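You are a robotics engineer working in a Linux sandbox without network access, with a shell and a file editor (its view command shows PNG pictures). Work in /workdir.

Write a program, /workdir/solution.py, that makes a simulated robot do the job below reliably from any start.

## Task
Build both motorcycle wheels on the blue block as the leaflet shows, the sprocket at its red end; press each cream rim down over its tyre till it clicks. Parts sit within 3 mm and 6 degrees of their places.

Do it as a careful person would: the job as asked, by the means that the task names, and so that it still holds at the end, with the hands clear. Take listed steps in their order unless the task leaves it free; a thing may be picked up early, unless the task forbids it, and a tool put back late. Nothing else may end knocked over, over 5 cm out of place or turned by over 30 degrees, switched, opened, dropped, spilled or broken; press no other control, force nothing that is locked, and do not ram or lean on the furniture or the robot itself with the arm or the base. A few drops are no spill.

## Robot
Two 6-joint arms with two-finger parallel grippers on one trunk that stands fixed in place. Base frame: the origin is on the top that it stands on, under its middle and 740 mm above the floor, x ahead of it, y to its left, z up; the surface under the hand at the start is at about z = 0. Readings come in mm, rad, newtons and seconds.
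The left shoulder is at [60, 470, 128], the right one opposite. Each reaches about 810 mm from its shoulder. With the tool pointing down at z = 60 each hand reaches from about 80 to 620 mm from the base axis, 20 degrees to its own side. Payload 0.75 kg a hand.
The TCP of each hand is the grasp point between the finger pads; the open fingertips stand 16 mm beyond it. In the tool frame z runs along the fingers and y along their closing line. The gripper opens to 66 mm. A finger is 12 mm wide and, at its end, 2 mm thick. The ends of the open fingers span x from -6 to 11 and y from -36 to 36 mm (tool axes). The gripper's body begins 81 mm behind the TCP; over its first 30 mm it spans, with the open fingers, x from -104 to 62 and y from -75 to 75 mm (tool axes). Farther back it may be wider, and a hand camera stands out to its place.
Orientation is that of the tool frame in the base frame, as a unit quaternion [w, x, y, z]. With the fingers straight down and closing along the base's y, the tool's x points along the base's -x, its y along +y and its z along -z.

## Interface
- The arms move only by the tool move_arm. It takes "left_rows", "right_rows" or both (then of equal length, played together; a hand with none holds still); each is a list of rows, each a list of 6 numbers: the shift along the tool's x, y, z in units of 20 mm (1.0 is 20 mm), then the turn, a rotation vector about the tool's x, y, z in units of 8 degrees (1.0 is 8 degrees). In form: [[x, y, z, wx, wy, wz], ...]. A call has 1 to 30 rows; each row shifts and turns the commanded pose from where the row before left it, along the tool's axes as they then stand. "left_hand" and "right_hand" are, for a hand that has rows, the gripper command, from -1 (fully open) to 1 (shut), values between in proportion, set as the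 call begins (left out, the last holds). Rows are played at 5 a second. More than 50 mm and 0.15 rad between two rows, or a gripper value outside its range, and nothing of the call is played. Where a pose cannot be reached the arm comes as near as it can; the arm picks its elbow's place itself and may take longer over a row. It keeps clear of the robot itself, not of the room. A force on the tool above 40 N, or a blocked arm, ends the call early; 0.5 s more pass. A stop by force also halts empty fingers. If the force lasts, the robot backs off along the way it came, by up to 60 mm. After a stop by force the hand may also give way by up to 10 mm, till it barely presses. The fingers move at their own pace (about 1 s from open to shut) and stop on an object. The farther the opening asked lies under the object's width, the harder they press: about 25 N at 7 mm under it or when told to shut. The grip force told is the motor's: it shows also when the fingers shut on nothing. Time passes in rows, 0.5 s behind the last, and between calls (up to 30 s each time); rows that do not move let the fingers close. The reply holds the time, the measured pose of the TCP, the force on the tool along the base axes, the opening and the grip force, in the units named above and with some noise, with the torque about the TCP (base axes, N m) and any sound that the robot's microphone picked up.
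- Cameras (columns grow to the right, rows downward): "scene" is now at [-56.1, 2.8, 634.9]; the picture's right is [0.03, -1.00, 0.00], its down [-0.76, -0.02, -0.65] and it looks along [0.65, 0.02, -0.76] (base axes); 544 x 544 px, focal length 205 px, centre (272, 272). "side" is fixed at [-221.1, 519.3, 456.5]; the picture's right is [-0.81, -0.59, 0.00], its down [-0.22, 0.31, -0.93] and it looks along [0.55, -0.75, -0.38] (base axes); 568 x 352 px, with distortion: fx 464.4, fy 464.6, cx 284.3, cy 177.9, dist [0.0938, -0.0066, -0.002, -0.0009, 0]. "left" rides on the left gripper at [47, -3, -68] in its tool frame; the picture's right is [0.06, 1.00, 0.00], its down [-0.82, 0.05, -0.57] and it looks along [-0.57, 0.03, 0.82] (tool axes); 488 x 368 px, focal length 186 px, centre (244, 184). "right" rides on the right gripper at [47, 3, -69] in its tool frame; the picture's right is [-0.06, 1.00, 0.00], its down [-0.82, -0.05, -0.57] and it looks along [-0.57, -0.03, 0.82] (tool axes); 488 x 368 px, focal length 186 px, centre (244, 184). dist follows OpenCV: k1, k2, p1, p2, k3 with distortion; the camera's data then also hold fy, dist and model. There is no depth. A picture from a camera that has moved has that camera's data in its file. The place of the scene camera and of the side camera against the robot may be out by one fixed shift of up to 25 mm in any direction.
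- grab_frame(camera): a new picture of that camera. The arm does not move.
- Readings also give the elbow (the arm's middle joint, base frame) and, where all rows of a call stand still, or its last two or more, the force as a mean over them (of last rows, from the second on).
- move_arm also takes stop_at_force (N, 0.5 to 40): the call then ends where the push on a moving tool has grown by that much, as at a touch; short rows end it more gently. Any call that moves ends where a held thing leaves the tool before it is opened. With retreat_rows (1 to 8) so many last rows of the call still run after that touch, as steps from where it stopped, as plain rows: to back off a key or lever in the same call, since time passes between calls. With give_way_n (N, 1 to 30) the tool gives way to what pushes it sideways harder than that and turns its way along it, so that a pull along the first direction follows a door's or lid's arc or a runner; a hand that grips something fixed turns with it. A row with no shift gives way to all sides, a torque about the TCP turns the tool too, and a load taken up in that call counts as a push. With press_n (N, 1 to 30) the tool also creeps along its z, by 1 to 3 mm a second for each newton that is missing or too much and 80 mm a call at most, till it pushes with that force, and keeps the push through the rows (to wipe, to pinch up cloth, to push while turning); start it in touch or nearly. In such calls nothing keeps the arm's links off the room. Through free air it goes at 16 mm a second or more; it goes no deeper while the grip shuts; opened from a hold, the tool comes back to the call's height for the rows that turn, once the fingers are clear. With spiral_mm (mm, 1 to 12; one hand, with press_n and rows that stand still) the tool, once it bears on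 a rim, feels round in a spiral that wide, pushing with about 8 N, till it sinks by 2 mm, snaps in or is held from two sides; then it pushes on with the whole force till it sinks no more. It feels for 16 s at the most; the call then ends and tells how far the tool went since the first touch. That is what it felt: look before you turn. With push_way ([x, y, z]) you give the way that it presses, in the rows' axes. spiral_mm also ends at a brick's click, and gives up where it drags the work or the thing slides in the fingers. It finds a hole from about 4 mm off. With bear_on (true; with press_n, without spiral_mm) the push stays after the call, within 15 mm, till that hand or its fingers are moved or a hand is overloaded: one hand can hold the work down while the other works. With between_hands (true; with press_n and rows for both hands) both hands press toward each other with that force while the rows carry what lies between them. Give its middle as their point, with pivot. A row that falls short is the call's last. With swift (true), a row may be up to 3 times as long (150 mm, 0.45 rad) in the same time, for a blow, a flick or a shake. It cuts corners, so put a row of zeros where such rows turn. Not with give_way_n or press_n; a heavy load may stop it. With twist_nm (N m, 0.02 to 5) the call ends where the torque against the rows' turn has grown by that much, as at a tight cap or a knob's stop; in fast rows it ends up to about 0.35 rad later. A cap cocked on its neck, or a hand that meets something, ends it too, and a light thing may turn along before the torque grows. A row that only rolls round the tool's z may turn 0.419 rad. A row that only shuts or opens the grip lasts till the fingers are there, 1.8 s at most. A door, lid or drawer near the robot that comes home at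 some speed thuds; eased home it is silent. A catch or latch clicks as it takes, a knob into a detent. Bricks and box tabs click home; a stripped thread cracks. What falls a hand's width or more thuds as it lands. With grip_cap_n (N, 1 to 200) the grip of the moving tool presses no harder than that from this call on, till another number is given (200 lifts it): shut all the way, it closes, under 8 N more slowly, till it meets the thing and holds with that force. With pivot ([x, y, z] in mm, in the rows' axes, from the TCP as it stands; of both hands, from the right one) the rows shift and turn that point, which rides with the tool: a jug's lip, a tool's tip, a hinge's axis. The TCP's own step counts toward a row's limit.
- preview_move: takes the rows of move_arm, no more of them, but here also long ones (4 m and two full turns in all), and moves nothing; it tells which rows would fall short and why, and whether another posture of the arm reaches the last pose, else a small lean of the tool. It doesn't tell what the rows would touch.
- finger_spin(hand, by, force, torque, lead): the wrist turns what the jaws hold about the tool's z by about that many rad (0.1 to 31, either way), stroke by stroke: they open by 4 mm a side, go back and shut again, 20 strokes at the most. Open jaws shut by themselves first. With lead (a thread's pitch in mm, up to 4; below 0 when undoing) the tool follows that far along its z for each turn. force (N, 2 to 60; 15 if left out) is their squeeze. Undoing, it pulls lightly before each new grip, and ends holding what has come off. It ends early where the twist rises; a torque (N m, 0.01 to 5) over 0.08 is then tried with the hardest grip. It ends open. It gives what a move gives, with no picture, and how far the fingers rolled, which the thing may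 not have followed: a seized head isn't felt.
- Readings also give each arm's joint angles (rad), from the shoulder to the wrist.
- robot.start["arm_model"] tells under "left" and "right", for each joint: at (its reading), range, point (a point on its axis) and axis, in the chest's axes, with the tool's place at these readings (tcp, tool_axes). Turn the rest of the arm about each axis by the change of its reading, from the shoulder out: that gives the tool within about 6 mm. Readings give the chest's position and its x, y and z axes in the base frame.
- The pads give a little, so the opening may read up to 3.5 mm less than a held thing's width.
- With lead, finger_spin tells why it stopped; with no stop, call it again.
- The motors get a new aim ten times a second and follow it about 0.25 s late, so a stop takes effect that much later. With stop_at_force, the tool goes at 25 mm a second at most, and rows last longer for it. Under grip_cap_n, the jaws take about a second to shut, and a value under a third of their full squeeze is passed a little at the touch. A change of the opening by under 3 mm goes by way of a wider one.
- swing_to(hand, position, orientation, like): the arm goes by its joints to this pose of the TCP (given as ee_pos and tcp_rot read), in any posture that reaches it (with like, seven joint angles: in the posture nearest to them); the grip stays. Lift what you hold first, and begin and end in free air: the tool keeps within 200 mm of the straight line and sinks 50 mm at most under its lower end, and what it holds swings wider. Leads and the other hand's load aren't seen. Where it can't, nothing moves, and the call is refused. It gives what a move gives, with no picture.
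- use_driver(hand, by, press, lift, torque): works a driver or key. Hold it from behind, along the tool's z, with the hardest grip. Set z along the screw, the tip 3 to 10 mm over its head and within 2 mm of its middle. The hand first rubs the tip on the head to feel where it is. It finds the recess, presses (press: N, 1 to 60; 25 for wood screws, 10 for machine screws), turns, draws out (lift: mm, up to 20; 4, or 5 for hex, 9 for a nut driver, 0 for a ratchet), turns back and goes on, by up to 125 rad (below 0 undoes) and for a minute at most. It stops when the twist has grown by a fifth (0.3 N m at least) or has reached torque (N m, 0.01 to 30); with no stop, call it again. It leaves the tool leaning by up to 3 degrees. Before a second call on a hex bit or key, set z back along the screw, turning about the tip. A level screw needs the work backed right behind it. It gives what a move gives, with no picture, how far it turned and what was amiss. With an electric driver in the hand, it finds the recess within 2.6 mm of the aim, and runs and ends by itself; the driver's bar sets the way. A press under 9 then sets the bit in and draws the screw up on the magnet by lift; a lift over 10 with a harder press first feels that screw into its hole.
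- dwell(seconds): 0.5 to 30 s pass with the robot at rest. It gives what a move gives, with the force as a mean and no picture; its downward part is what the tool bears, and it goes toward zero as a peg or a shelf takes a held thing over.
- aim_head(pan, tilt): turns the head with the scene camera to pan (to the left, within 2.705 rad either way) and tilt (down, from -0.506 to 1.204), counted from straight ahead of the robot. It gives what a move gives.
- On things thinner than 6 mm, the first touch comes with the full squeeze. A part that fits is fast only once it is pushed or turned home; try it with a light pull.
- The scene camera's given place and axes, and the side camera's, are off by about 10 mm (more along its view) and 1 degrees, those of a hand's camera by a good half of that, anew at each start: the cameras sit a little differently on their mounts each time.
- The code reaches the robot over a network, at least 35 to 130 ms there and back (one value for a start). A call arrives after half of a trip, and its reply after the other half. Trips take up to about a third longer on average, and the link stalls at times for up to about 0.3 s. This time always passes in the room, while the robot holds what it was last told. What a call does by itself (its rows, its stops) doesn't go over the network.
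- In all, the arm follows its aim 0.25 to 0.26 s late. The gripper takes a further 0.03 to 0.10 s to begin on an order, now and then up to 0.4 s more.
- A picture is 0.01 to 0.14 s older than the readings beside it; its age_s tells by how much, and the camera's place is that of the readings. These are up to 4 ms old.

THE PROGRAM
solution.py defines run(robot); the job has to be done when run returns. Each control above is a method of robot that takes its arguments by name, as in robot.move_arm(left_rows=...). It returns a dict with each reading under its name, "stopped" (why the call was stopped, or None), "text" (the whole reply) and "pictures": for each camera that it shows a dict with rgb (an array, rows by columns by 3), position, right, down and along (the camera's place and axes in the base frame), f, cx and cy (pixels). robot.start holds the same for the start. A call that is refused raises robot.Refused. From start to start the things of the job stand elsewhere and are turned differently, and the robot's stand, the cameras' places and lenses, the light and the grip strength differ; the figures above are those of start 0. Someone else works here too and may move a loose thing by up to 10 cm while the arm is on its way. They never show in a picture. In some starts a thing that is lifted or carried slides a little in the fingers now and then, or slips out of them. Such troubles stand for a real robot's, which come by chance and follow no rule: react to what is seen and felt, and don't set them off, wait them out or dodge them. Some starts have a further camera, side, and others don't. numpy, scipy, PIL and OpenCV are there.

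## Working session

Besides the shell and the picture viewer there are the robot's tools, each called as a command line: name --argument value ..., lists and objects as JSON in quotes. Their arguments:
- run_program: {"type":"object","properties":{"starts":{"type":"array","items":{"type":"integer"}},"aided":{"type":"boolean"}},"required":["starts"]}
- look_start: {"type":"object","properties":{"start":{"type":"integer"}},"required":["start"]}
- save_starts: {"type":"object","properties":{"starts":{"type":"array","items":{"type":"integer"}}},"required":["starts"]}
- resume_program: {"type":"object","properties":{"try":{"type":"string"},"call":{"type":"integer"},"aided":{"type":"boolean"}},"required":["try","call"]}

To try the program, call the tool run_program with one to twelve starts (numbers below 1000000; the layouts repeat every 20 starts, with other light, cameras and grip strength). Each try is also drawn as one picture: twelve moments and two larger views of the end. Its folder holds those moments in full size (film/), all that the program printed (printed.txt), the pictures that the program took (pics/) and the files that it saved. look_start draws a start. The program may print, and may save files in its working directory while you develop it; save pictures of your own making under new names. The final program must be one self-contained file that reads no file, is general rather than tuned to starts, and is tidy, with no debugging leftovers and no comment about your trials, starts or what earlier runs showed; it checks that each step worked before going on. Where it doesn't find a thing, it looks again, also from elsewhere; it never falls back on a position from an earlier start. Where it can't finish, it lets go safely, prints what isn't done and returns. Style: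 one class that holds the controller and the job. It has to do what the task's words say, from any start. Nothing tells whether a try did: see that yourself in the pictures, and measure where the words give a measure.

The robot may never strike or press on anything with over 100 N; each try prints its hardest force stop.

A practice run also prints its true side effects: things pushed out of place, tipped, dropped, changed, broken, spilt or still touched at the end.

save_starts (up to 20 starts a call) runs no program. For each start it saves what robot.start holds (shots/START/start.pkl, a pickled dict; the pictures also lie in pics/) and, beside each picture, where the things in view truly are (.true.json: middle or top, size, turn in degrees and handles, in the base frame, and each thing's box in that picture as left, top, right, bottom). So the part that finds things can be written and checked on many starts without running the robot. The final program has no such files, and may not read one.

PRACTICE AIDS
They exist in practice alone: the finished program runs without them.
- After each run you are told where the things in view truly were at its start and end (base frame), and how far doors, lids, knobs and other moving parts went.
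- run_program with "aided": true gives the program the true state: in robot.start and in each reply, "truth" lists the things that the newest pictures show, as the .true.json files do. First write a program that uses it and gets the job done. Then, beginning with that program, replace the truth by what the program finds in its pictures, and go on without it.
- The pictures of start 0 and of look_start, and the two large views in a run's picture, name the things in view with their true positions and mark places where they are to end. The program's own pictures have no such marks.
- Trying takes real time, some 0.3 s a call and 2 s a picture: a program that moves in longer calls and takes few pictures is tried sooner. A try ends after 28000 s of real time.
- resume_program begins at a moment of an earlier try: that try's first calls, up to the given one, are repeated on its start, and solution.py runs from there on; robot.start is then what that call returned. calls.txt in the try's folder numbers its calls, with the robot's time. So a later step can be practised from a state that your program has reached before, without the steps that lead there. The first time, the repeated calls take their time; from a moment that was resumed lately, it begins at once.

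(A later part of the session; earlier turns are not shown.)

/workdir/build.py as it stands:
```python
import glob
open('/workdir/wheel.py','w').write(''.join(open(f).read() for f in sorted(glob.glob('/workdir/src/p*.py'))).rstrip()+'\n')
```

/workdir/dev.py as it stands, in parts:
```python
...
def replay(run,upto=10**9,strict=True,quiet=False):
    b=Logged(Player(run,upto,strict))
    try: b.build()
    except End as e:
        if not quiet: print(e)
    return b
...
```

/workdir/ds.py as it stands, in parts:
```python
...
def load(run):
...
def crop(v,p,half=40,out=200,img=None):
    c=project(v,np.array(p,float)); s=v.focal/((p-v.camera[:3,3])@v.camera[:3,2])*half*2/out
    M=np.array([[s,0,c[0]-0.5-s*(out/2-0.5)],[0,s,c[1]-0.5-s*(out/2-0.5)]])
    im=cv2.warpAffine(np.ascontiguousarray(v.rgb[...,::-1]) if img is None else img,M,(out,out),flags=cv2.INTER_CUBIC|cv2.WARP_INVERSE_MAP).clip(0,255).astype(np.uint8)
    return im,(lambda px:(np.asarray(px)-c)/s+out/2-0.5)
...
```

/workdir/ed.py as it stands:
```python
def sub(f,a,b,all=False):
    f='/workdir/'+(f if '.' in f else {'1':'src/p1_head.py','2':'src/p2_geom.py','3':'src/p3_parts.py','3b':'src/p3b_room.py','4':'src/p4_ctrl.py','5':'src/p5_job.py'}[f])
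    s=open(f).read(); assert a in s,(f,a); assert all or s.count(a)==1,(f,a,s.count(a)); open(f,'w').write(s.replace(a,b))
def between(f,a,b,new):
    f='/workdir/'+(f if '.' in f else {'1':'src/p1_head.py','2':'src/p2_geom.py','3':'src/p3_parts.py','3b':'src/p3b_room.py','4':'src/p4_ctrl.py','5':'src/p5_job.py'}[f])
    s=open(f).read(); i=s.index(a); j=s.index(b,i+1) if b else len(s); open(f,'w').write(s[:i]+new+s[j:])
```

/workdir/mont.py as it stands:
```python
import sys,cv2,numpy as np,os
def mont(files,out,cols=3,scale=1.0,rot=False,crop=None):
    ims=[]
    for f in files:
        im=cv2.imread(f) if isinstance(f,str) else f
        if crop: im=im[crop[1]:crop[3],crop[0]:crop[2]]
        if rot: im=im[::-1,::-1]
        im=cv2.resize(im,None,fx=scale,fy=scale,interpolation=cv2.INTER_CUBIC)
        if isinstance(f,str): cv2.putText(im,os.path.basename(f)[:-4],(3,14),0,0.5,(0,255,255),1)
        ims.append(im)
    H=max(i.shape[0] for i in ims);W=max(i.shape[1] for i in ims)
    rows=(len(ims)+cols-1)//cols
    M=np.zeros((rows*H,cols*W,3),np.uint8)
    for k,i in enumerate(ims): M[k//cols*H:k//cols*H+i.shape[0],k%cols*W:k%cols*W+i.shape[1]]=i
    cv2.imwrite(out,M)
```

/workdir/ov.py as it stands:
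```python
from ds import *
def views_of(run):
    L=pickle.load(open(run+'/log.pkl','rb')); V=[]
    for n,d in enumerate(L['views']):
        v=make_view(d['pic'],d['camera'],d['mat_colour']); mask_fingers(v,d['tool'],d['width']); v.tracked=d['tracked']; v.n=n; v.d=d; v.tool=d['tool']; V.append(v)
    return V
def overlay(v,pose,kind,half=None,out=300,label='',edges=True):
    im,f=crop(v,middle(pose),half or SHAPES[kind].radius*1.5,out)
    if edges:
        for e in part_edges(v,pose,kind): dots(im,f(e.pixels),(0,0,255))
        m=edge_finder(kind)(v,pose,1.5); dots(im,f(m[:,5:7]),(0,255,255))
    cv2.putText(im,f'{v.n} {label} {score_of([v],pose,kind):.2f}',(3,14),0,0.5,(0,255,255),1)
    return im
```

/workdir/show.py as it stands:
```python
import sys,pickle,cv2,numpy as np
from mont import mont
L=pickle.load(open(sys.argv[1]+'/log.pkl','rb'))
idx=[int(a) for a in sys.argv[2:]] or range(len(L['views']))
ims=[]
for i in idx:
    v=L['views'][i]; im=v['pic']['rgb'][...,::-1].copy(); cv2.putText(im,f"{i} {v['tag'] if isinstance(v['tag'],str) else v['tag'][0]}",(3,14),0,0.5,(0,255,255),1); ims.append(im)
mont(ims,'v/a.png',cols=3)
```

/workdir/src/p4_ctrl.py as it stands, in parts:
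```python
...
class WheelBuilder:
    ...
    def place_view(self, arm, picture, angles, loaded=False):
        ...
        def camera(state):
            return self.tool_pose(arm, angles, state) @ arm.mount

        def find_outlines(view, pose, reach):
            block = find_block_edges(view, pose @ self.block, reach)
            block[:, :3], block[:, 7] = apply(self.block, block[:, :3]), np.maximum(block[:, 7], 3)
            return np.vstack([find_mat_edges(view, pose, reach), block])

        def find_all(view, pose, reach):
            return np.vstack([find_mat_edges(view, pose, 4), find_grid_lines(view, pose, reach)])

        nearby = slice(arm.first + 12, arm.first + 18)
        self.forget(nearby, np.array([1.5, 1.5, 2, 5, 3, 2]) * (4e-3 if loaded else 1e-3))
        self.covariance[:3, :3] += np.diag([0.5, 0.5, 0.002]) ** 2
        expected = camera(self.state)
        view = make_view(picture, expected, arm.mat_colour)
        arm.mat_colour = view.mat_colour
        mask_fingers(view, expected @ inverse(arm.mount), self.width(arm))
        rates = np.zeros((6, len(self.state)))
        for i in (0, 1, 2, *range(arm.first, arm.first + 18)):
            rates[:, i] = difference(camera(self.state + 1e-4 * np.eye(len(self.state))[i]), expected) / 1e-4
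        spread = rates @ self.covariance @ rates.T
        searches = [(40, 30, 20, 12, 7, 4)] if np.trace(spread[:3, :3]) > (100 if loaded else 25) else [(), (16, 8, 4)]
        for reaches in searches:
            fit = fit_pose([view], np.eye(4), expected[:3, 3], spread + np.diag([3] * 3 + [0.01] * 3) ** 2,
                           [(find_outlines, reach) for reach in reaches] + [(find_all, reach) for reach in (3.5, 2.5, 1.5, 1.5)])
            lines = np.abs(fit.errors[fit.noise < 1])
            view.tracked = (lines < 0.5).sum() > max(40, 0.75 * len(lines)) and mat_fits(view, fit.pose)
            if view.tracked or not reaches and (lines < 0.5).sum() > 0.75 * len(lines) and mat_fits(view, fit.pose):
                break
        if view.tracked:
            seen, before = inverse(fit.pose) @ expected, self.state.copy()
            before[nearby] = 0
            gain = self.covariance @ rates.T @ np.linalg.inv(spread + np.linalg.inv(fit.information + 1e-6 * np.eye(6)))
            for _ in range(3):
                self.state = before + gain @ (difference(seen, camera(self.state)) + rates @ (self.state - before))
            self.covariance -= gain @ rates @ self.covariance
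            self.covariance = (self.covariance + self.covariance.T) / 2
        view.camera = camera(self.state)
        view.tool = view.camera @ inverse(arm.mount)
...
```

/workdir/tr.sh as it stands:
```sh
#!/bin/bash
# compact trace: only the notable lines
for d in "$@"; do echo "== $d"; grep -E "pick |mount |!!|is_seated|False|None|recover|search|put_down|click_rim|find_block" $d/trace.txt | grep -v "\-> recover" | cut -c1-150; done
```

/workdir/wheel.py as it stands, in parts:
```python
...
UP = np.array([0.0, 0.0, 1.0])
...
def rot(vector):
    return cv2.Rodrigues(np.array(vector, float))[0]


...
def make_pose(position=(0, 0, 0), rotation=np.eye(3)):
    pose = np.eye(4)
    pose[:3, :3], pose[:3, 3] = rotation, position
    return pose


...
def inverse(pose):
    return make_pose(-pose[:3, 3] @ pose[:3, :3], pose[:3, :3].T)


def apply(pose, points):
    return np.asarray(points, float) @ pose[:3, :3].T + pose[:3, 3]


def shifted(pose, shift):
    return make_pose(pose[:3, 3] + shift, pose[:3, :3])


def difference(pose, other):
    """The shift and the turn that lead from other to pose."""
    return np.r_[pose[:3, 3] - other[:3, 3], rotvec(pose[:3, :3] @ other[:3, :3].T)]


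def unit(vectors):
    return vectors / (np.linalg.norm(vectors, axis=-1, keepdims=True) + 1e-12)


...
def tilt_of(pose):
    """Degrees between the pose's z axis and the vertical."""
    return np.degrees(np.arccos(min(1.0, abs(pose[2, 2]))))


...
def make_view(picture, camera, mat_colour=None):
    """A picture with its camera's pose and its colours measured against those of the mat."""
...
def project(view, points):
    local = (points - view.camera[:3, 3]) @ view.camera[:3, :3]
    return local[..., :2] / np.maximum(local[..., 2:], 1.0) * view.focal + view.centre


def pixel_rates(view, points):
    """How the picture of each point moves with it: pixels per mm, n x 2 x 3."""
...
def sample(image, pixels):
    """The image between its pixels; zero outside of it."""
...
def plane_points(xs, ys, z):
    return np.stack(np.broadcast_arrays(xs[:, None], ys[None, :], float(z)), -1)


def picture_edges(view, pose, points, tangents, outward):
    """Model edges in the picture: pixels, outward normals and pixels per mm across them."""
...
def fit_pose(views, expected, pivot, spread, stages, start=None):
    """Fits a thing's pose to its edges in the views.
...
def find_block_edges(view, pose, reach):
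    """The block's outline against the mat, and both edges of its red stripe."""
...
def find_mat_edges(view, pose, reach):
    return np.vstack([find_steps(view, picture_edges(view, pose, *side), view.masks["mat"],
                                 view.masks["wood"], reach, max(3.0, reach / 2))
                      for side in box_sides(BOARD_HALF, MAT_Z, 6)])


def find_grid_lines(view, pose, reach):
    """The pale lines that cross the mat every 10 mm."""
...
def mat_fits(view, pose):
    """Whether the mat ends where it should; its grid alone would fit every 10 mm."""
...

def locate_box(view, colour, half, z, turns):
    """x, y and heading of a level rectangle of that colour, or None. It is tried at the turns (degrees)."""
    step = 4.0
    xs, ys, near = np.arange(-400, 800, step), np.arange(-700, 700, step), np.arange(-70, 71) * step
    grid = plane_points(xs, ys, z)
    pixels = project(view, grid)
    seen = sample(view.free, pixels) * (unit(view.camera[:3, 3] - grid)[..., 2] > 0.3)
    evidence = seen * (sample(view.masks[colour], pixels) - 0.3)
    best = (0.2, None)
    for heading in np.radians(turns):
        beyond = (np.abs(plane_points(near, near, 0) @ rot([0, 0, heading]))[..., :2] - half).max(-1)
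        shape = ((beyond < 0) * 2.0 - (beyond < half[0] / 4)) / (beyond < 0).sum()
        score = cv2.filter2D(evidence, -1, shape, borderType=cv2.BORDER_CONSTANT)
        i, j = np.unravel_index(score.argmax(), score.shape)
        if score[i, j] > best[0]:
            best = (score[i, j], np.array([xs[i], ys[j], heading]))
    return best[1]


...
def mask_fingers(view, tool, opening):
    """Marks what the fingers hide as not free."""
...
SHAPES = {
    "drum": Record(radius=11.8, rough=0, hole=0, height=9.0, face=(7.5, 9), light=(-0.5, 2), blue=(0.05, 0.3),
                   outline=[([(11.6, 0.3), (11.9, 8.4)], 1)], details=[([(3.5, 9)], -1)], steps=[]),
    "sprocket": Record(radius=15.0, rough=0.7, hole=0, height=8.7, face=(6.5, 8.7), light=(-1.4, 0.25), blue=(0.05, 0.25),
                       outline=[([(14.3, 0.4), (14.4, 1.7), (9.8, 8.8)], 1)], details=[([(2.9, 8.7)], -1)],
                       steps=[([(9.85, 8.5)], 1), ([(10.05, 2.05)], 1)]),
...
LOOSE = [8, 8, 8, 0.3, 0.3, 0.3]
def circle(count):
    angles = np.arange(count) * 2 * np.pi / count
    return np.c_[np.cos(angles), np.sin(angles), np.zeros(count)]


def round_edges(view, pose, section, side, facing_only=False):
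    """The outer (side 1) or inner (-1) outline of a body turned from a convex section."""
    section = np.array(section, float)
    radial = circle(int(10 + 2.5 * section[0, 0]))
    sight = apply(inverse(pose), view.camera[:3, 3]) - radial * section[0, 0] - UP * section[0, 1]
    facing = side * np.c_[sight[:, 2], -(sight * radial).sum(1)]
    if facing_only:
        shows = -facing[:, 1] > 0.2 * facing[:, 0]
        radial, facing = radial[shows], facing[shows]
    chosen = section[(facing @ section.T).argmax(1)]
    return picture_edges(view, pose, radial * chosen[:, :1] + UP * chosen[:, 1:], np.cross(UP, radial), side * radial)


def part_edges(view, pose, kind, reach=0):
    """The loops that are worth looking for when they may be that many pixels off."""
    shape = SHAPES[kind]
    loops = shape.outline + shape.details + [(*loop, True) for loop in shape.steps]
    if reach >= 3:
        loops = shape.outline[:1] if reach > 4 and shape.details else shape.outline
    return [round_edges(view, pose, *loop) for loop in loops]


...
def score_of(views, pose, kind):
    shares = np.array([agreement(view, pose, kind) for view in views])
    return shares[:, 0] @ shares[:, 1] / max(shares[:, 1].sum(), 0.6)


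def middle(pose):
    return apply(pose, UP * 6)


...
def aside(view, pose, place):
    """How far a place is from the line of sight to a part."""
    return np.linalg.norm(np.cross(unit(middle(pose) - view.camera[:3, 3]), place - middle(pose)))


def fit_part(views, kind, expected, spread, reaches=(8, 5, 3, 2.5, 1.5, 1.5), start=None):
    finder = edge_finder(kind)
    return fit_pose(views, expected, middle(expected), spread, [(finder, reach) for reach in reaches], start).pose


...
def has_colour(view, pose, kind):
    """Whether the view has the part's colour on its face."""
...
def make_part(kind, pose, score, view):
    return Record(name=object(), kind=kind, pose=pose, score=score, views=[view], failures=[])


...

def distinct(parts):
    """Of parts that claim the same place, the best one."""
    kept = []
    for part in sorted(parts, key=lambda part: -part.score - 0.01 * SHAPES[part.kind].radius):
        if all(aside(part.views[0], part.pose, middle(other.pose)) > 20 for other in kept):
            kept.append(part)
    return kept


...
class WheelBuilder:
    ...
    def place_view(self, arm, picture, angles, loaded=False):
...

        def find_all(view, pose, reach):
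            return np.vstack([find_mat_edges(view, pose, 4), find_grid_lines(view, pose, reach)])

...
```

```bash
cd /workdir && ./tr.sh runs/020_start11 | cut -c1-170 | head -120
```

```text
== runs/020_start11
  48.5 c22   v4   view get_ready tracked False [-0.  0.  0.]
  48.5 c22   v5   view get_ready tracked False [-0.  0.  0.]
  84.5 c39   v12  pick right drum[-72.08  38.26  23.86] tilt 0
 111.3 c54   v16  -> pick True
 111.3 c54   v16  mount right front
 136.9 c75   v19    is_seated True [ 0.29 -0.16  0.07] 3.44 0.86
 136.9 c75   v19  -> mount True
 136.9 c75   v19  pick right sprocket[-72.11 -29.93  24.24] tilt 2
 161.3 c94   v23  -> pick True
 161.3 c94   v23  mount right rear
 187.5 c115  v26    is_seated True [0.31 0.28 0.07] 0.67 0.78
 187.5 c115  v26  -> mount True
 187.5 c115  v26  pick right core[-159.33 -103.66    5.21] tilt 3
 218.9 c139  v30  -> pick True
 218.9 c139  v30  mount right rear
 243.9 c159  v33    is_seated True [0.2  0.36 0.04] 0.54 0.98
 243.9 c159  v33  -> mount True
 243.9 c159  v33  pick left core[-78.02 243.89  11.42] tilt 14
 255.8 c164  v34  -> pick False
 255.8 c164  v34  recover left
 266.1 c171  v36  pick left core[-26.28 318.44   9.46] tilt 1
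 273.4 c176  v38    view sight_part tracked False [ 0.  0. -0.]
 279.0 c182  v39    view sight_part tracked False [-0.  0. -0.]
 286.4 c189  v40    view pick tracked False [0. 0. 0.]
 290.3 c191  v40  -> pick True
 290.3 c191  v40  mount left front
 290.3 c191  v40  -> mount False
 290.3 c191  v40  recover left
 290.3 c191  v40    put_down left
 310.9 c205  v42    -> put_down True
 310.9 c205  v42  pick right core[-110.17   58.45   18.34] tilt 1
 343.4 c225  v46  -> pick True
 343.4 c225  v46  mount right front
 378.1 c256  v49    is_seated True [-0.24  0.23  0.12] 0.2 0.96
 378.1 c256  v49  -> mount True
 378.1 c256  v49  pick right tyre[-122.23 -203.76   16.02] tilt 23
 406.1 c274  v53  -> pick True
 406.1 c274  v53  mount right rear
 427.4 c290  v56    is_seated True [-0.17  0.37 -0.04] 1.15 0.82
 427.4 c290  v56  -> mount True
 427.4 c290  v56  pick right tyre[ 105.23 -147.05   21.53] tilt 10
 452.1 c308  v60  -> pick True
 452.1 c308  v60  mount right front
 455.2 c309  v60    !! stopped in row 12 (right hand): the held thing left the tool; the commanded pose is now the measured one {'stopped in row 12 (r
 463.4 c314  v61    is_seated False [ 0.07 -0.25 -0.04] 1.68 0.4
 466.9 c316  v62    is_seated False [-0.22  0.18 -0.03] 2.95 0.36
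 466.9 c316  v62  -> mount False
 466.9 c316  v62  recover right
 469.2 c318  v63  plan_job None ri(-2,209,17) ri(6,-250,6)
 469.2 c318  v63  search tyre
 474.2 c320  v64    plan_job None ri(-2,209,17) ri(6,-249,6)
 485.4 c323  v65    plan_job None ri(-2,209,17) ri(6,-249,6)
 489.1 c325  v66    plan_job None ri(-2,209,17) ri(6,-249,6)
 493.0 c327  v67    plan_job None ri(-2,209,17) ri(6,-249,6)
 498.0 c329  v68    plan_job None ri(-2,209,17) ri(6,-249,6)
 507.3 c332  v69    plan_job None ri(-2,209,17) ri(6,-250,6)
 511.3 c334  v70    plan_job None ri(-2,209,17) ri(6,-250,6)
 516.1 c336  v71    plan_job None ri(-2,209,17) ri(6,-250,6)
 520.1 c338  v72    plan_job None ri(-2,209,17) ri(6,-250,6) ty(60,13,24)
 526.6 c340  v73    plan_job None ri(-2,209,17) ri(6,-250,6) ty(60,13,24)
 533.2 c342  v74    plan_job None ri(-2,209,17) ri(6,-250,6) ty(60,13,24)
 539.0 c344  v75    plan_job None ri(-2,209,17) ri(6,-250,6) ty(60,13,24)
 544.7 c346  v76    plan_job None ri(-2,209,17) ri(6,-249,6) ty(60,13,24) ty(56,54,16)
 553.5 c348  v77    plan_job None ri(-2,209,17) ri(6,-249,6) ty(60,13,24) ty(56,54,16)
 562.5 c350  v78    plan_job None ri(-2,209,17) ri(6,-249,6) ty(60,13,24) ty(56,54,16)
 571.9 c352  v79    plan_job None ri(-2,209,17) ri(6,-249,6) ty(60,13,24) ty(56,54,16)
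 588.3 c355  v80    plan_job None ri(-2,209,17) ri(6,-249,6) ty(60,-2,26) ty(56,54,16)
 596.2 c357  v81    plan_job None ri(-2,209,17) ri(6,-249,6) ty(60,-2,26)
 601.9 c359  v82    plan_job None ri(-2,209,17) ri(6,-249,6) ty(60,-2,26)
 608.3 c361  v83    plan_job None ri(-2,209,17) ri(6,-249,6) ty(60,-2,26)
 614.2 c363  v84    plan_job None ri(-2,209,17) ri(6,-249,6) ty(60,-2,26)
 619.5 c365  v85    plan_job None ri(-2,209,17) ri(6,-249,6) ty(60,-2,26)
 624.8 c367  v86    plan_job None ri(-2,209,17) ri(6,-249,6) ty(60,-2,26)
 630.8 c369  v87  -> search True
 630.8 c369  v87  pick right tyre[ 84.   -13.79  16.87] tilt 9
 645.2 c373  v88  -> pick False
 645.2 c373  v88  recover right
 654.7 c380  v90  plan_job None ri(-2,209,17) ri(6,-249,6)
 654.7 c380  v90  search tyre
 657.8 c382  v91    plan_job None ri(-2,209,17) ri(6,-249,6)
 669.0 c385  v92    plan_job None ri(-2,209,17) ri(6,-249,6)
 672.5 c387  v93    plan_job None ri(-2,209,17) ri(6,-249,6)
 676.6 c389  v94    plan_job None ri(-2,209,17) ri(6,-249,6)
 681.5 c391  v95    plan_job None ri(-2,209,17) ri(6,-249,6)
 690.7 c394  v96    plan_job None ri(-2,209,17) ri(6,-249,6)
 694.9 c396  v97    plan_job None ri(-2,209,17) ri(6,-250,6)
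 699.6 c398  v98    plan_job None ri(-2,209,17) ri(6,-250,6)
 703.6 c400  v99  -> search True
 703.6 c400  v99  pick right tyre[55.96 10.05 33.09] tilt 3
 711.5 c403  v100 -> pick False
 711.5 c403  v100 recover right
 713.8 c405  v101 plan_job None ri(-2,209,17) ri(6,-250,6)
 713.8 c405  v101 search tyre
 718.8 c407  v102   plan_job None ri(-2,209,17) ri(6,-250,6)
 730.0 c410  v103   plan_job None ri(-2,209,17) ri(6,-250,6)
 733.4 c412  v104   plan_job None ri(-2,209,17) ri(6,-250,6)
 737.3 c414  v105   plan_job None ri(-2,209,17) ri(6,-250,6)
 742.1 c416  v106   plan_job None ri(-2,209,17) ri(6,-250,6)
 751.3 c419  v107   plan_job None ri(-2,209,17) ri(6,-250,6)
 755.4 c421  v108   plan_job None ri(-2,209,17) ri(6,-250,6)
 760.2 c423  v109   plan_job None ri(-2,209,17) ri(6,-250,6)
 764.1 c425  v110   plan_job None ri(-2,209,17) ri(6,-250,6) ty(59,13,26)
 770.3 c427  v111   plan_job None ri(-2,209,17) ri(6,-250,6) ty(59,13,26)
 776.8 c429  v112   plan_job None ri(-2,209,17) ri(6,-250,6) ty(59,13,26)
 782.4 c431  v113   plan_job None ri(-2,209,17) ri(6,-250,6) ty(59,13,26)
 788.0 c433  v114   plan_job None ri(-2,209,17) ri(6,-249,6) ty(59,13,26) ty(55,57,14)
 796.4 c435  v115   plan_job None ri(-2,209,17) ri(6,-249,6) ty(59,13,26) ty(55,57,14)
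 805.0 c437  v116   plan_job None ri(-2,209,17) ri(6,-249,6) ty(59,13,26) ty(55,57,14)
 813.9 c439  v117   plan_job None ri(-2,209,17) ri(6,-249,6) ty(59,13,26) ty(55,57,14)
 829.8 c442  v118   plan_job None ri(-2,209,17) ri(6,-249,6) ty(62,-2,23) ty(55,57,14)
 837.7 c444  v119   plan_job None ri(-2,209,17) ri(6,-249,6) ty(62,-2,23)
 843.5 c446  v120   plan_job None ri(-2,209,17) ri(6,-249,6) ty(62,-2,23)
 849.8 c448  v121   plan_job None ri(-2,209,17) ri(6,-249,6) ty(62,-2,23)
 855.8 c450  v122   plan_job None ri(-2,209,17) ri(6,-249,6) ty(62,-2,23)
 861.5 c452  v123   plan_job None ri(-2,209,17) ri(6,-249,6) ty(62,-2,23)
 866.9 c454  v124   plan_job None ri(-2,209,17) ri(6,-249,6) ty(62,-2,23)
 873.0 c456  v125 -> search True
 873.0 c456  v125 pick right tyre[ 79.49 -12.29  21.89] tilt 10
 887.7 c460  v126 -> pick False
```

```bash
cd /workdir && python3 show.py runs/020_start11 3 4 5 59 60 61 62 63 64
```

```text
(no output)
```

View /workdir/v/a.png

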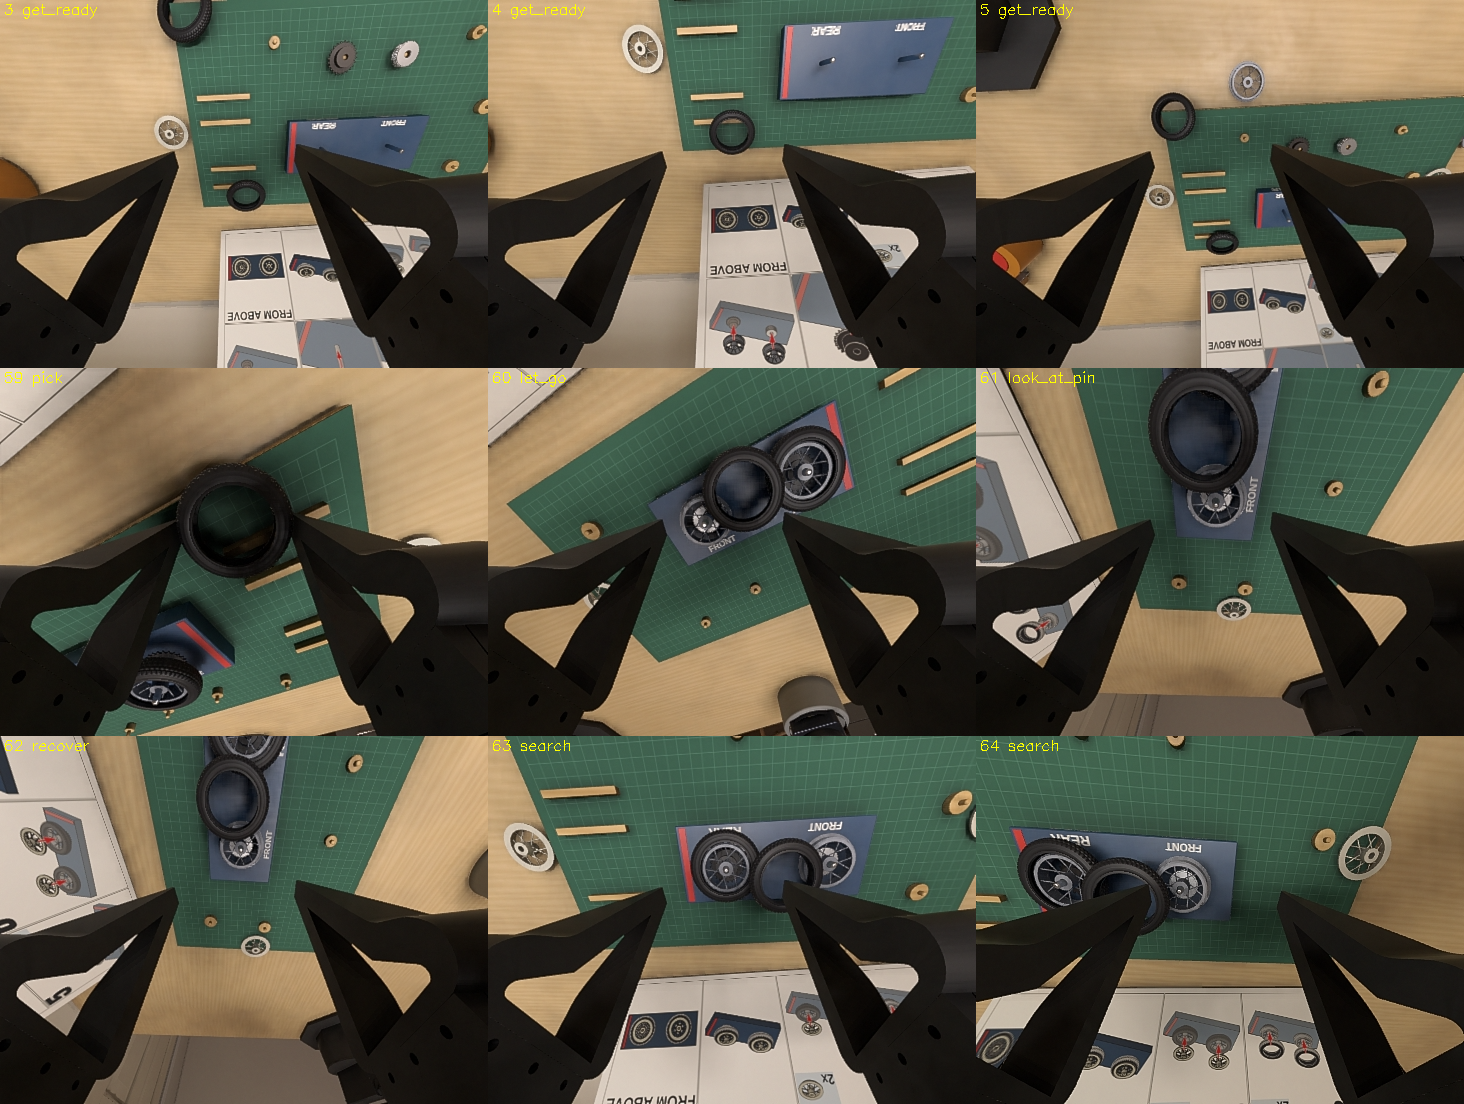

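```bash
cd /workdir && cat > t15.py <<'EOF'
from ov import *
V=views_of('runs/020_start10')
ims=[crop(V[i],np.array([55,-4,45.]),45,480)[0] for i in (85,86,87,88)]+[crop(V[i],np.array([30,44,55.]),45,480)[0] for i in (86,88)]
mont(ims,'v/a.png',cols=3)
EOF
python3 t15.py
```

```text
(no output)
```

View /workdir/v/a.png

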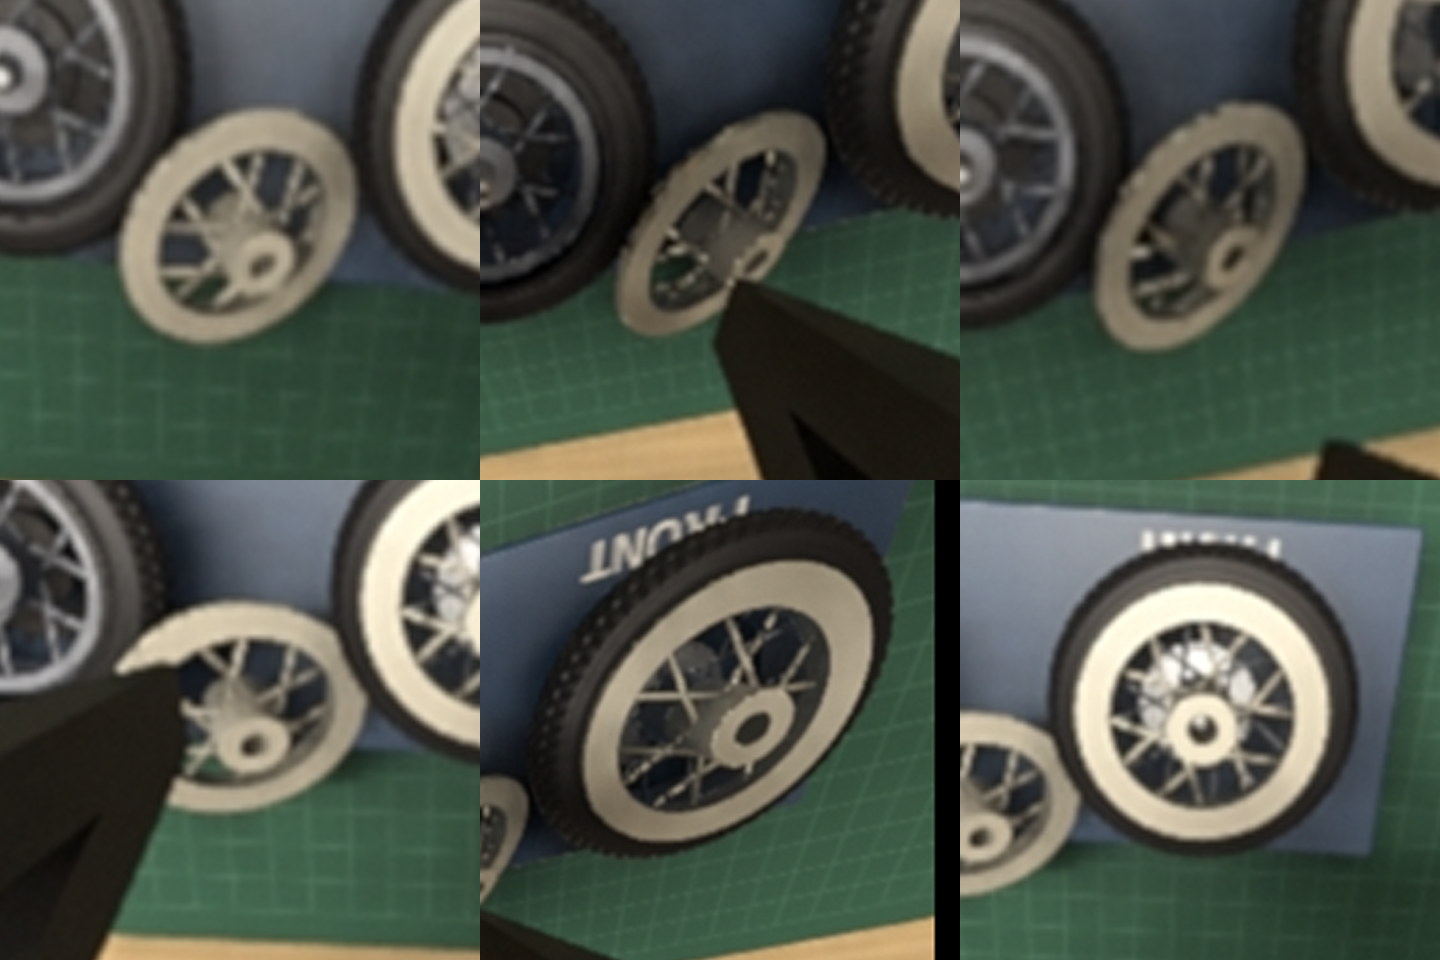

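```bash
cd /workdir && cat > t16.py <<'EOF'
from ov import *
import dev,sys
import wheel
run=sys.argv[1]
orig=wheel.fit_pose; log=[]
def fp(views,expected,pivot,spread,stages,start=None):
    f=orig(views,expected,pivot,spread,stages,start)
    if stages and stages[-1][0].__name__=='find_all':
        lines=np.abs(f.errors[f.noise<1]); out=np.abs(f.errors[f.noise>=1])
        print('fit',len(stages),'lines',(lines<0.5).sum(),len(lines),'outline',(out<1).sum(),len(out),'matfits',mat_fits(views[0],f.pose),difference(inverse(f.pose)@views[0].camera,views[0].camera)*[1,1,1,57,57,57], 'sd',np.sqrt(np.diag(spread))*[1,1,1,57,57,57])
    return f
wheel.fit_pose=fp
b=dev.replay(run,upto=int(sys.argv[2]),quiet=True)
for v in b.views: print(v['hand'],v['tracked'],v['innov']*[1,1,1,57,57,57])
print(b.state[:3]); print(b.state[3:21]); print(b.state[21:])
EOF
python3 t16.py runs/020_start11 40
```

```text
fit 10 lines 764 777 outline 60 60 matfits True [ 6.1  -5.22  5.8  -1.29 -1.34  4.11] sd [27.42 26.29 10.95  2.46  2.33  3.28]
fit 4 lines 285 335 outline 56 59 matfits True [ 2.16 -5.99  0.85  1.32  0.26  0.22] sd [3.36 4.49 3.44 0.68 0.67 0.63]
fit 4 lines 320 406 outline 78 92 matfits False [-2.37 -2.47  4.5   0.85 -0.07  0.43] sd [3.27 3.54 3.3  0.64 0.67 0.61]
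fit 7 lines 471 480 outline 122 130 matfits True [-0.99 -2.27  3.44 -1.21  0.17  0.02] sd [3.27 3.54 3.3  0.64 0.67 0.61]
fit 10 lines 268 531 outline 40 56 matfits True [-2.1  19.72 16.7  -0.6  -2.34  0.65] sd [13.86  8.8   9.62  2.36  2.42  2.57]
fit 10 lines 572 579 outline 55 55 matfits False [ 1.85 14.53  3.18  1.2  -2.09  0.81] sd [13.87 10.34 10.72  2.31  2.49  2.56]
fit 10 lines 308 311 outline 122 137 matfits True [-0.42  5.8   1.72  1.77 -1.77  0.85] sd [13.79  7.8   8.83  2.47  2.29  2.59]
fit 10 lines 758 770 outline 73 73 matfits True [ 6.38 -2.17 -1.15 -0.12  0.2  -0.39] sd [26.11 25.4   3.17  0.64  0.65  2.4 ]
fit 4 lines 539 552 outline 70 71 matfits True [ 0.11  1.44 -0.6  -0.07  0.11  0.21] sd [3.29 3.25 3.21 0.64 0.64 0.62]
fit 4 lines 455 464 outline 122 130 matfits True [-0.63 -0.17  0.67 -0.22 -0.15 -0.23] sd [3.24 3.25 3.17 0.63 0.65 0.61]
fit 4 lines 809 830 outline 94 94 matfits True [-0.02 -1.95  0.55  0.19 -0.18  0.09] sd [3.91 4.15 3.35 0.69 0.74 0.66]
fit 4 lines 562 573 outline 74 74 matfits True [ 0.89 -0.21  1.07  0.08  0.15 -0.01] sd [3.2  3.45 3.32 0.66 0.65 0.61]
fit 4 lines 325 331 outline 115 122 matfits True [-1.28  0.7  -0.74 -0.16 -0.04 -0.03] sd [3.19 3.31 3.16 0.64 0.65 0.61]
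left True [ 7.66 -4.31  6.58 -1.29 -1.34  4.11]
left True [ 1.28 -3.5   0.34  1.17  0.11  0.23]
left True [-1.18 -3.85  3.3  -1.2   0.18  0.02]
right False [-0.  0.  0. -0. -0. -0.]
right False [-0.  0.  0.  0. -0.  0.]
right True [ 2.4   8.92  2.73  1.77 -1.71  0.85]
left True [ 6.19 -2.72 -1.16 -0.07  0.21 -0.39]
left True [-0.14  1.29 -0.46 -0.    0.08  0.21]
left True [-0.36 -0.71  0.91 -0.19 -0.12 -0.22]
right True [ 0.29 -1.6   0.62  0.19 -0.18  0.09]
right True [ 0.45 -0.1   1.    0.07  0.08 -0.02]
right True [-0.76  0.37 -0.71 -0.14  0.09 -0.03]
[331.5  -51.21   0.01]
[-0.   -0.02  0.    0.   -0.03  0.07 -0.01  0.01  0.01 -0.02 -0.43 -0.1   0.   -0.   -0.    0.   -0.   -0.  ]
[ 0.   -0.   -0.01 -0.01 -0.03 -0.02 -0.01  0.    0.01  0.02  0.35  0.01  0.    0.    0.    0.    0.    0.  ]
```

```bash
cd /workdir && cat > t17.py <<'EOF'
from ov import *
import sys
R=[]
for run in sorted(glob.glob('runs/020*')):
    if not pickle.load(open(run+'/log.pkl','rb'))['views']: continue
    V=views_of(run)[:75]; r=[]
    for v in V:
        if not v.tracked: continue
        def find_all(view, pose, reach): return np.vstack([find_mat_edges(view, pose, 4), find_grid_lines(view, pose, reach)])
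        fit=fit_pose([v],np.eye(4),v.camera[:3,3],[3]*3+[.01]*3,[(find_all,r_) for r_ in (1.5,1.5)])
        lines=np.abs(fit.errors[fit.noise<1]); r.append((v.n,(lines<0.5).mean(),len(lines)))
    r=np.array(r); i=np.argsort(r[:,1])[:5]
    print(run,np.percentile(r[:,1],[10,50]),[(int(a),round(float(b),2),int(c)) for a,b,c in r[i]],flush=True)
EOF
python3 t17.py
```

```text
runs/020_start10 [0.94 0.97] [(51, 0.86, 146), (53, 0.87, 106), (52, 0.88, 125), (47, 0.91, 279), (46, 0.92, 389)]
runs/020_start11 [0.96 0.98] [(1, 0.85, 336), (59, 0.95, 235), (22, 0.96, 292), (58, 0.96, 248), (57, 0.96, 249)]
runs/020_start12 [0.95 0.97] [(50, 0.9, 289), (51, 0.92, 260), (53, 0.93, 337), (49, 0.94, 298), (52, 0.95, 421)]
runs/020_start5 [0.95 0.97] [(68, 0.93, 492), (69, 0.94, 584), (57, 0.94, 250), (67, 0.94, 601), (55, 0.94, 265)]
runs/020_start6 [0.95 0.97] [(60, 0.9, 261), (61, 0.91, 370), (56, 0.93, 204), (59, 0.93, 394), (17, 0.94, 428)]
runs/020_start7 [0.96 0.98] [(67, 0.93, 523), (68, 0.93, 455), (69, 0.94, 520), (30, 0.94, 198), (29, 0.95, 233)]
runs/020_start8 [0.96 0.97] [(11, 0.94, 357), (57, 0.95, 278), (58, 0.95, 262), (12, 0.95, 453), (25, 0.95, 466)]
```

```bash
cd /workdir && python3 - <<'EOF'
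from ed import *
sub('2','def locate_box(','''def fit_board(view, block, spread, lost):
    """Fits the board to a view whose camera may be off by the spread, or far off if it is lost. None if it won't fit."""
    def find_outlines(view, pose, reach):
        edges = find_block_edges(view, pose @ block, reach)
        edges[:, :3], edges[:, 7] = apply(block, edges[:, :3]), np.maximum(edges[:, 7], 3)
        return np.vstack([find_mat_edges(view, pose, reach), edges])

    def find_all(view, pose, reach):
        return np.vstack([find_mat_edges(view, pose, 4), find_grid_lines(view, pose, reach)])

    def fit_from(start, finder, reaches):
        return fit_pose([view], np.eye(4), view.camera[:3, 3], spread, [(finder, reach) for reach in reaches], start)

    def starts():
        if not lost:
            yield np.eye(4)
        rough = fit_from(None, find_outlines, (40, 30, 20, 12, 7, 4) if lost else (16, 8, 4)).pose
        for shift in [np.zeros(3), *np.eye(3) * 7, *np.eye(3) * -7][:7 if lost else 1]:
            yield shifted(rough, shift)

    best = (0.9 if lost else 0.8, None)
    for start in starts():
        fit = fit_from(start, find_all, (3.5, 3.5, 2.5, 1.5, 1.5) if lost else (3.5, 2.5, 1.5, 1.5))
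        on_line = np.abs(fit.errors[fit.noise < 1]) < 0.5
        if on_line.sum() > 40 and on_line.mean() > best[0] and mat_fits(view, fit.pose):
            best = (on_line.mean(), fit)
        if best[0] > 0.93:
            break
    return best[1]


def locate_box(''')
between('4','        def find_outlines(view','        nearby = slice','')
between('4','        searches = [(40','        if view.tracked:\n            seen','''        lost = np.trace(spread[:3, :3]) > (100 if loaded else 25)
        fit = fit_board(view, self.block, spread + np.diag([3] * 3 + [0.01] * 3) ** 2, lost)
        view.tracked = fit is not None
''')
EOF
python3 build.py; cat > t18.py <<'EOF'
from ov import *
import sys,time
rng=np.random.default_rng(0); tot=np.zeros(3,int)
for run in sorted(glob.glob('runs/020*')+glob.glob('runs/019*')):
    L=pickle.load(open(run+'/log.pkl','rb'))
    if not L['views']: continue
    res=''
    for n,d in enumerate(L['views'][:6] if '11' not in run else L['views'][6:12]):
        for k in range(4):
            sd=np.array([14,12,10,.04,.04,.045]) if n>=3 else np.array([25,25,10,.04,.04,.055])
            e=rng.normal(size=6)*sd*0.8
            cam=make_pose(d['camera'][:3,3]+e[:3],rot(e[3:])@d['camera'][:3,:3])
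            v=make_view(d['pic'],cam,d['mat_colour']); mask_fingers(v,cam@inverse(d['camera'])@d['tool'],d['width'])
            f=fit_board(v,make_pose([30,0,0]),np.diag(sd**2+np.array([3,3,3,.01,.01,.01])**2),True)
            c=1 if f is None else 0 if np.abs(difference(inverse(f.pose)@cam,d['camera'])[:3]).max()<3.5 else 2
            tot[c]+=1; res+='.-X'[c]
        res+=' '
    print(run,res,flush=True)
print(tot)
EOF
time python3 t18.py
```

```text
runs/019_start1 .... .... .... .... .... .... 
runs/019_start2 .... .... .... .... .... .... 
runs/019_start3 .... .... .... .... .... .... 
runs/019_start4 .... .... .... .... .... .... 
runs/020_start10 .... .... .... .... .... .... 
runs/020_start11 .... ..-. .... .... .... .... 
runs/020_start12 .... .... .... .... .... .... 
runs/020_start5 .... .... .... .... .... .... 
runs/020_start6 .... .... .... .... .... .... 
runs/020_start7 .... .... .... .... .... .... 
runs/020_start8 .... .... .... .... .... .... 
[263   1   0]
real	0m21.597s
user	0m21.514s
sys	0m0.367s
```

```bash
cd /workdir && cp -r src src_v2 && python3 - <<'EOF'
from ed import *
between('3','def round_edges','def part_edges','''def round_outline(eye, section, side, facing_only=False):
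    """The outer (side 1) or inner (-1) outline of a body turned from a convex section: points and radial directions."""
    section = np.array(section, float)
    radial = circle(int(10 + 2.5 * section[0, 0]))
    sight = eye - radial * section[0, 0] - UP * section[0, 1]
    facing = side * np.c_[sight[:, 2], -(sight * radial).sum(1)]
    if facing_only:
        shows = -facing[:, 1] > 0.2 * facing[:, 0]
        radial, facing = radial[shows], facing[shows]
    chosen = section[(facing @ section.T).argmax(1)]
    return radial * chosen[:, :1] + UP * chosen[:, 1:], radial


def round_edges(view, pose, section, side, facing_only=False):
    points, radial = round_outline(apply(inverse(pose), view.camera[:3, 3]), section, side, facing_only)
    return picture_edges(view, pose, points, np.cross(UP, radial), side * radial)


''')
sub('3','def distinct(parts):','''def slope_field(view):
    """The picture's slope with its angle doubled, so that its sign doesn't count. Steep slopes are of length 1."""
    down, right = np.gradient(cv2.GaussianBlur(np.log(view.rgb + 12), (0, 0), 0.8), axis=(0, 1))
    field = np.dstack([(right ** 2 - down ** 2).sum(2), (2 * right * down).sum(2)])
    return cv2.GaussianBlur(field * (view.free / ((right ** 2 + down ** 2).sum(2) + 0.005))[..., None], (0, 0), 0.8)


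def sweep(view, field, kind, centres, rotation):
    """For each centre, how well the edges and the colour suit a part that lies there turned like this."""
    shape, pose = SHAPES[kind], make_pose(centres.mean(0), rotation) @ make_pose(-UP * 6)
    eye = apply(inverse(pose), view.camera[:3, 3])
    loops = [np.stack(round_outline(eye, *loop), 1)[::1 + int(loop[0][0][0] / 7)] for loop in shape.outline + shape.details[:1]]
    points, radial = np.vstack(loops).transpose(1, 0, 2)
    along = unit(np.einsum("nij,nj->ni", pixel_rates(view, apply(pose, points)), np.cross(UP, radial) @ rotation.T))
    across = -np.c_[along[:, 0] ** 2 - along[:, 1] ** 2, 2 * along[:, 0] * along[:, 1]]
    face = circle(8) * shape.face[0] + UP * shape.face[1]
    edges, faces = (project(view, centres[:, None] + (model - UP * 6) @ rotation.T) for model in (points, face))
    return (sample(field, edges) * across).sum(2).mean(1) + 0.3 * sample(view.masks["part"], faces).mean(1)


def seek_part(view, kind, around, half=90):
    """Tries all heights and tilts near a place, for a part that lies on or against other things."""
    leans = np.vstack([np.zeros(3), circle(6) * 0.3, circle(12) * 0.6, circle(16) * 0.9, circle(18) * 1.2])
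    field, ticks, guesses = slope_field(view), np.arange(-14, 15, 2.5), []
    for tile in plane_points(*[np.arange(15 - half, half, 30) + around[i] for i in (0, 1)], 0).reshape(-1, 3):
        centres = np.vstack([plane_points(tile[0] + ticks, tile[1] + ticks, z).reshape(-1, 3) for z in range(8, 70, 7)])
        ring = project(view, centres[:, None] + circle(8) * 0.6 * SHAPES[kind].radius) ...
    return guesses


def distinct(parts):''')
EOF
python3 - <<'EOF'
import sys; sys.path.insert(0,'/workdir')
from ed import *
between('3','def seek_part','def distinct','''def seek_part(view, kind, around, half=90):
    """Tries all heights and tilts near a place, for a part that lies on or against other things."""
    leans = np.vstack([np.zeros(3), circle(6) * 0.3, circle(12) * 0.6, circle(16) * 0.9, circle(18) * 1.2])
    field, ticks, guesses, found = slope_field(view), np.arange(-14, 15, 2.5), [], []
    for x, y, _ in plane_points(*[np.arange(15 - half, half, 30) + around[i] for i in (0, 1)], 0).reshape(-1, 3):
        centres = np.vstack([plane_points(x + ticks, y + ticks, z).reshape(-1, 3) for z in range(8, 70, 7)])
        near = project(view, centres[:, None] + circle(8) * 0.8 * SHAPES[kind].face[0])
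        centres = centres[sample(view.masks["part"] * view.free, near).mean(1) > 0.2]
        for rotation in map(rot, leans) if len(centres) else ():
            fitting = centres[centres[:, 2] > SHAPES[kind].radius * np.hypot(*rotation[:2, 2]) - 4]
            if len(fitting) and unit(view.camera[:3, 3] - fitting.mean(0)) @ rotation[:, 2] > 0.4:
                worth = sweep(view, field, kind, fitting, rotation)
                guesses.append((worth.max(), make_pose(fitting[worth.argmax()], rotation) @ make_pose(-UP * 6)))
    tried = []
    for worth, start in sorted(guesses, key=lambda guess: -guess[0]):
        if len(tried) < 30 and sum(aside(view, start, middle(other)) < 10 for other in tried) < 5:
            tried.append(start)
            pose = fit_part([view], kind, start, LOOSE, (2.9, 2.9, 2.5, 2, 1.5, 1.5))
            score = score_of([view], pose, kind)
            if score > 0.5 and has_colour(view, pose, kind):
                found.append(make_part(kind, pose, score, view)); found[-1].worth = worth
    return distinct(found)


''')
EOF
python3 build.py; cat > t19.py <<'EOF'
from ov import *
import time
ims=[]
for run,kind,idx,around in (('runs/020_start10','rim',range(85,91),(50,0)),('runs/020_start11','tyre',range(60,66),(40,0))):
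    V=views_of(run)
    for i in idx:
        t=time.time(); F=seek_part(V[i],kind,around); print(run,i,'%.1fs'%(time.time()-t),[(middle(p.pose).round(1).tolist(),round(float(tilt_of(p.pose))),round(float(p.score),2),round(float(p.worth),2)) for p in F])
        for p in F[:2]: ims.append(overlay(V[i],p.pose,kind,out=240))
mont(ims,'v/a.png',cols=6)
EOF
python3 t19.py
```

```text
runs/020_start10 85 3.5s [([30.3, 44.3, 55.5], 0, 0.98, 1.08), ([54.2, -3.2, 46.9], 33, 0.91, 0.75)]
runs/020_start10 86 3.2s [([30.3, 44.3, 55.2], 0, 0.98, 0.83), ([55.5, -2.7, 44.6], 33, 0.81, 0.74)]
runs/020_start10 87 3.5s [([30.3, 44.2, 55.5], 0, 1.0, 1.06), ([54.2, -3.4, 47.4], 32, 0.86, 0.88)]
runs/020_start10 88 3.3s [([30.3, 44.4, 55.2], 1, 0.99, 0.93), ([54.4, -2.7, 46.7], 32, 0.87, 0.92)]
runs/020_start10 89 3.0s [([30.9, 45.9, 53.0], 0, 0.98, 0.79)]
runs/020_start10 90 2.4s [([31.7, 48.1, 51.0], 1, 0.99, 0.89)]
runs/020_start11 60 2.1s [([39.1, 5.5, 56.0], 4, 0.92, 0.86), ([31.4, -42.8, 44.1], 40, 0.78, 0.99), ([19.2, 52.9, 9.7], 35, 0.7, 0.65)]
runs/020_start11 61 1.7s [([39.0, 5.5, 56.5], 5, 0.95, 0.84), ([24.1, 51.2, 20.5], 20, 0.57, 0.6), ([7.6, 15.4, 12.3], 52, 0.55, 0.49)]
runs/020_start11 62 1.7s [([39.0, 5.5, 57.8], 5, 0.96, 0.95), ([18.0, 38.5, 37.8], 76, 0.72, 0.51), ([32.7, -33.5, 33.2], 68, 0.68, 0.53)]
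runs/020_start11 63 2.0s [([38.5, 5.5, 55.2], 4, 0.93, 0.75), ([28.4, -43.7, 46.6], 23, 0.9, 1.05), ([36.5, 59.8, 9.2], 18, 0.6, 0.63)]
runs/020_start11 64 1.8s [([36.6, 7.4, 54.0], 55, 0.93, 0.71), ([49.5, -83.1, 4.6], 9, 0.77, 0.58), ([34.2, 34.1, 19.9], 37, 0.68, 0.61)]
runs/020_start11 65 1.3s [([43.9, -56.3, 36.3], 15, 0.82, 0.45), ([44.3, -11.8, 30.4], 67, 0.66, 0.49), ([25.0, -66.4, 19.8], 49, 0.63, 0.55), ([23.7, -21.6, 46.9], 52, 0.59, 0.46)]
```

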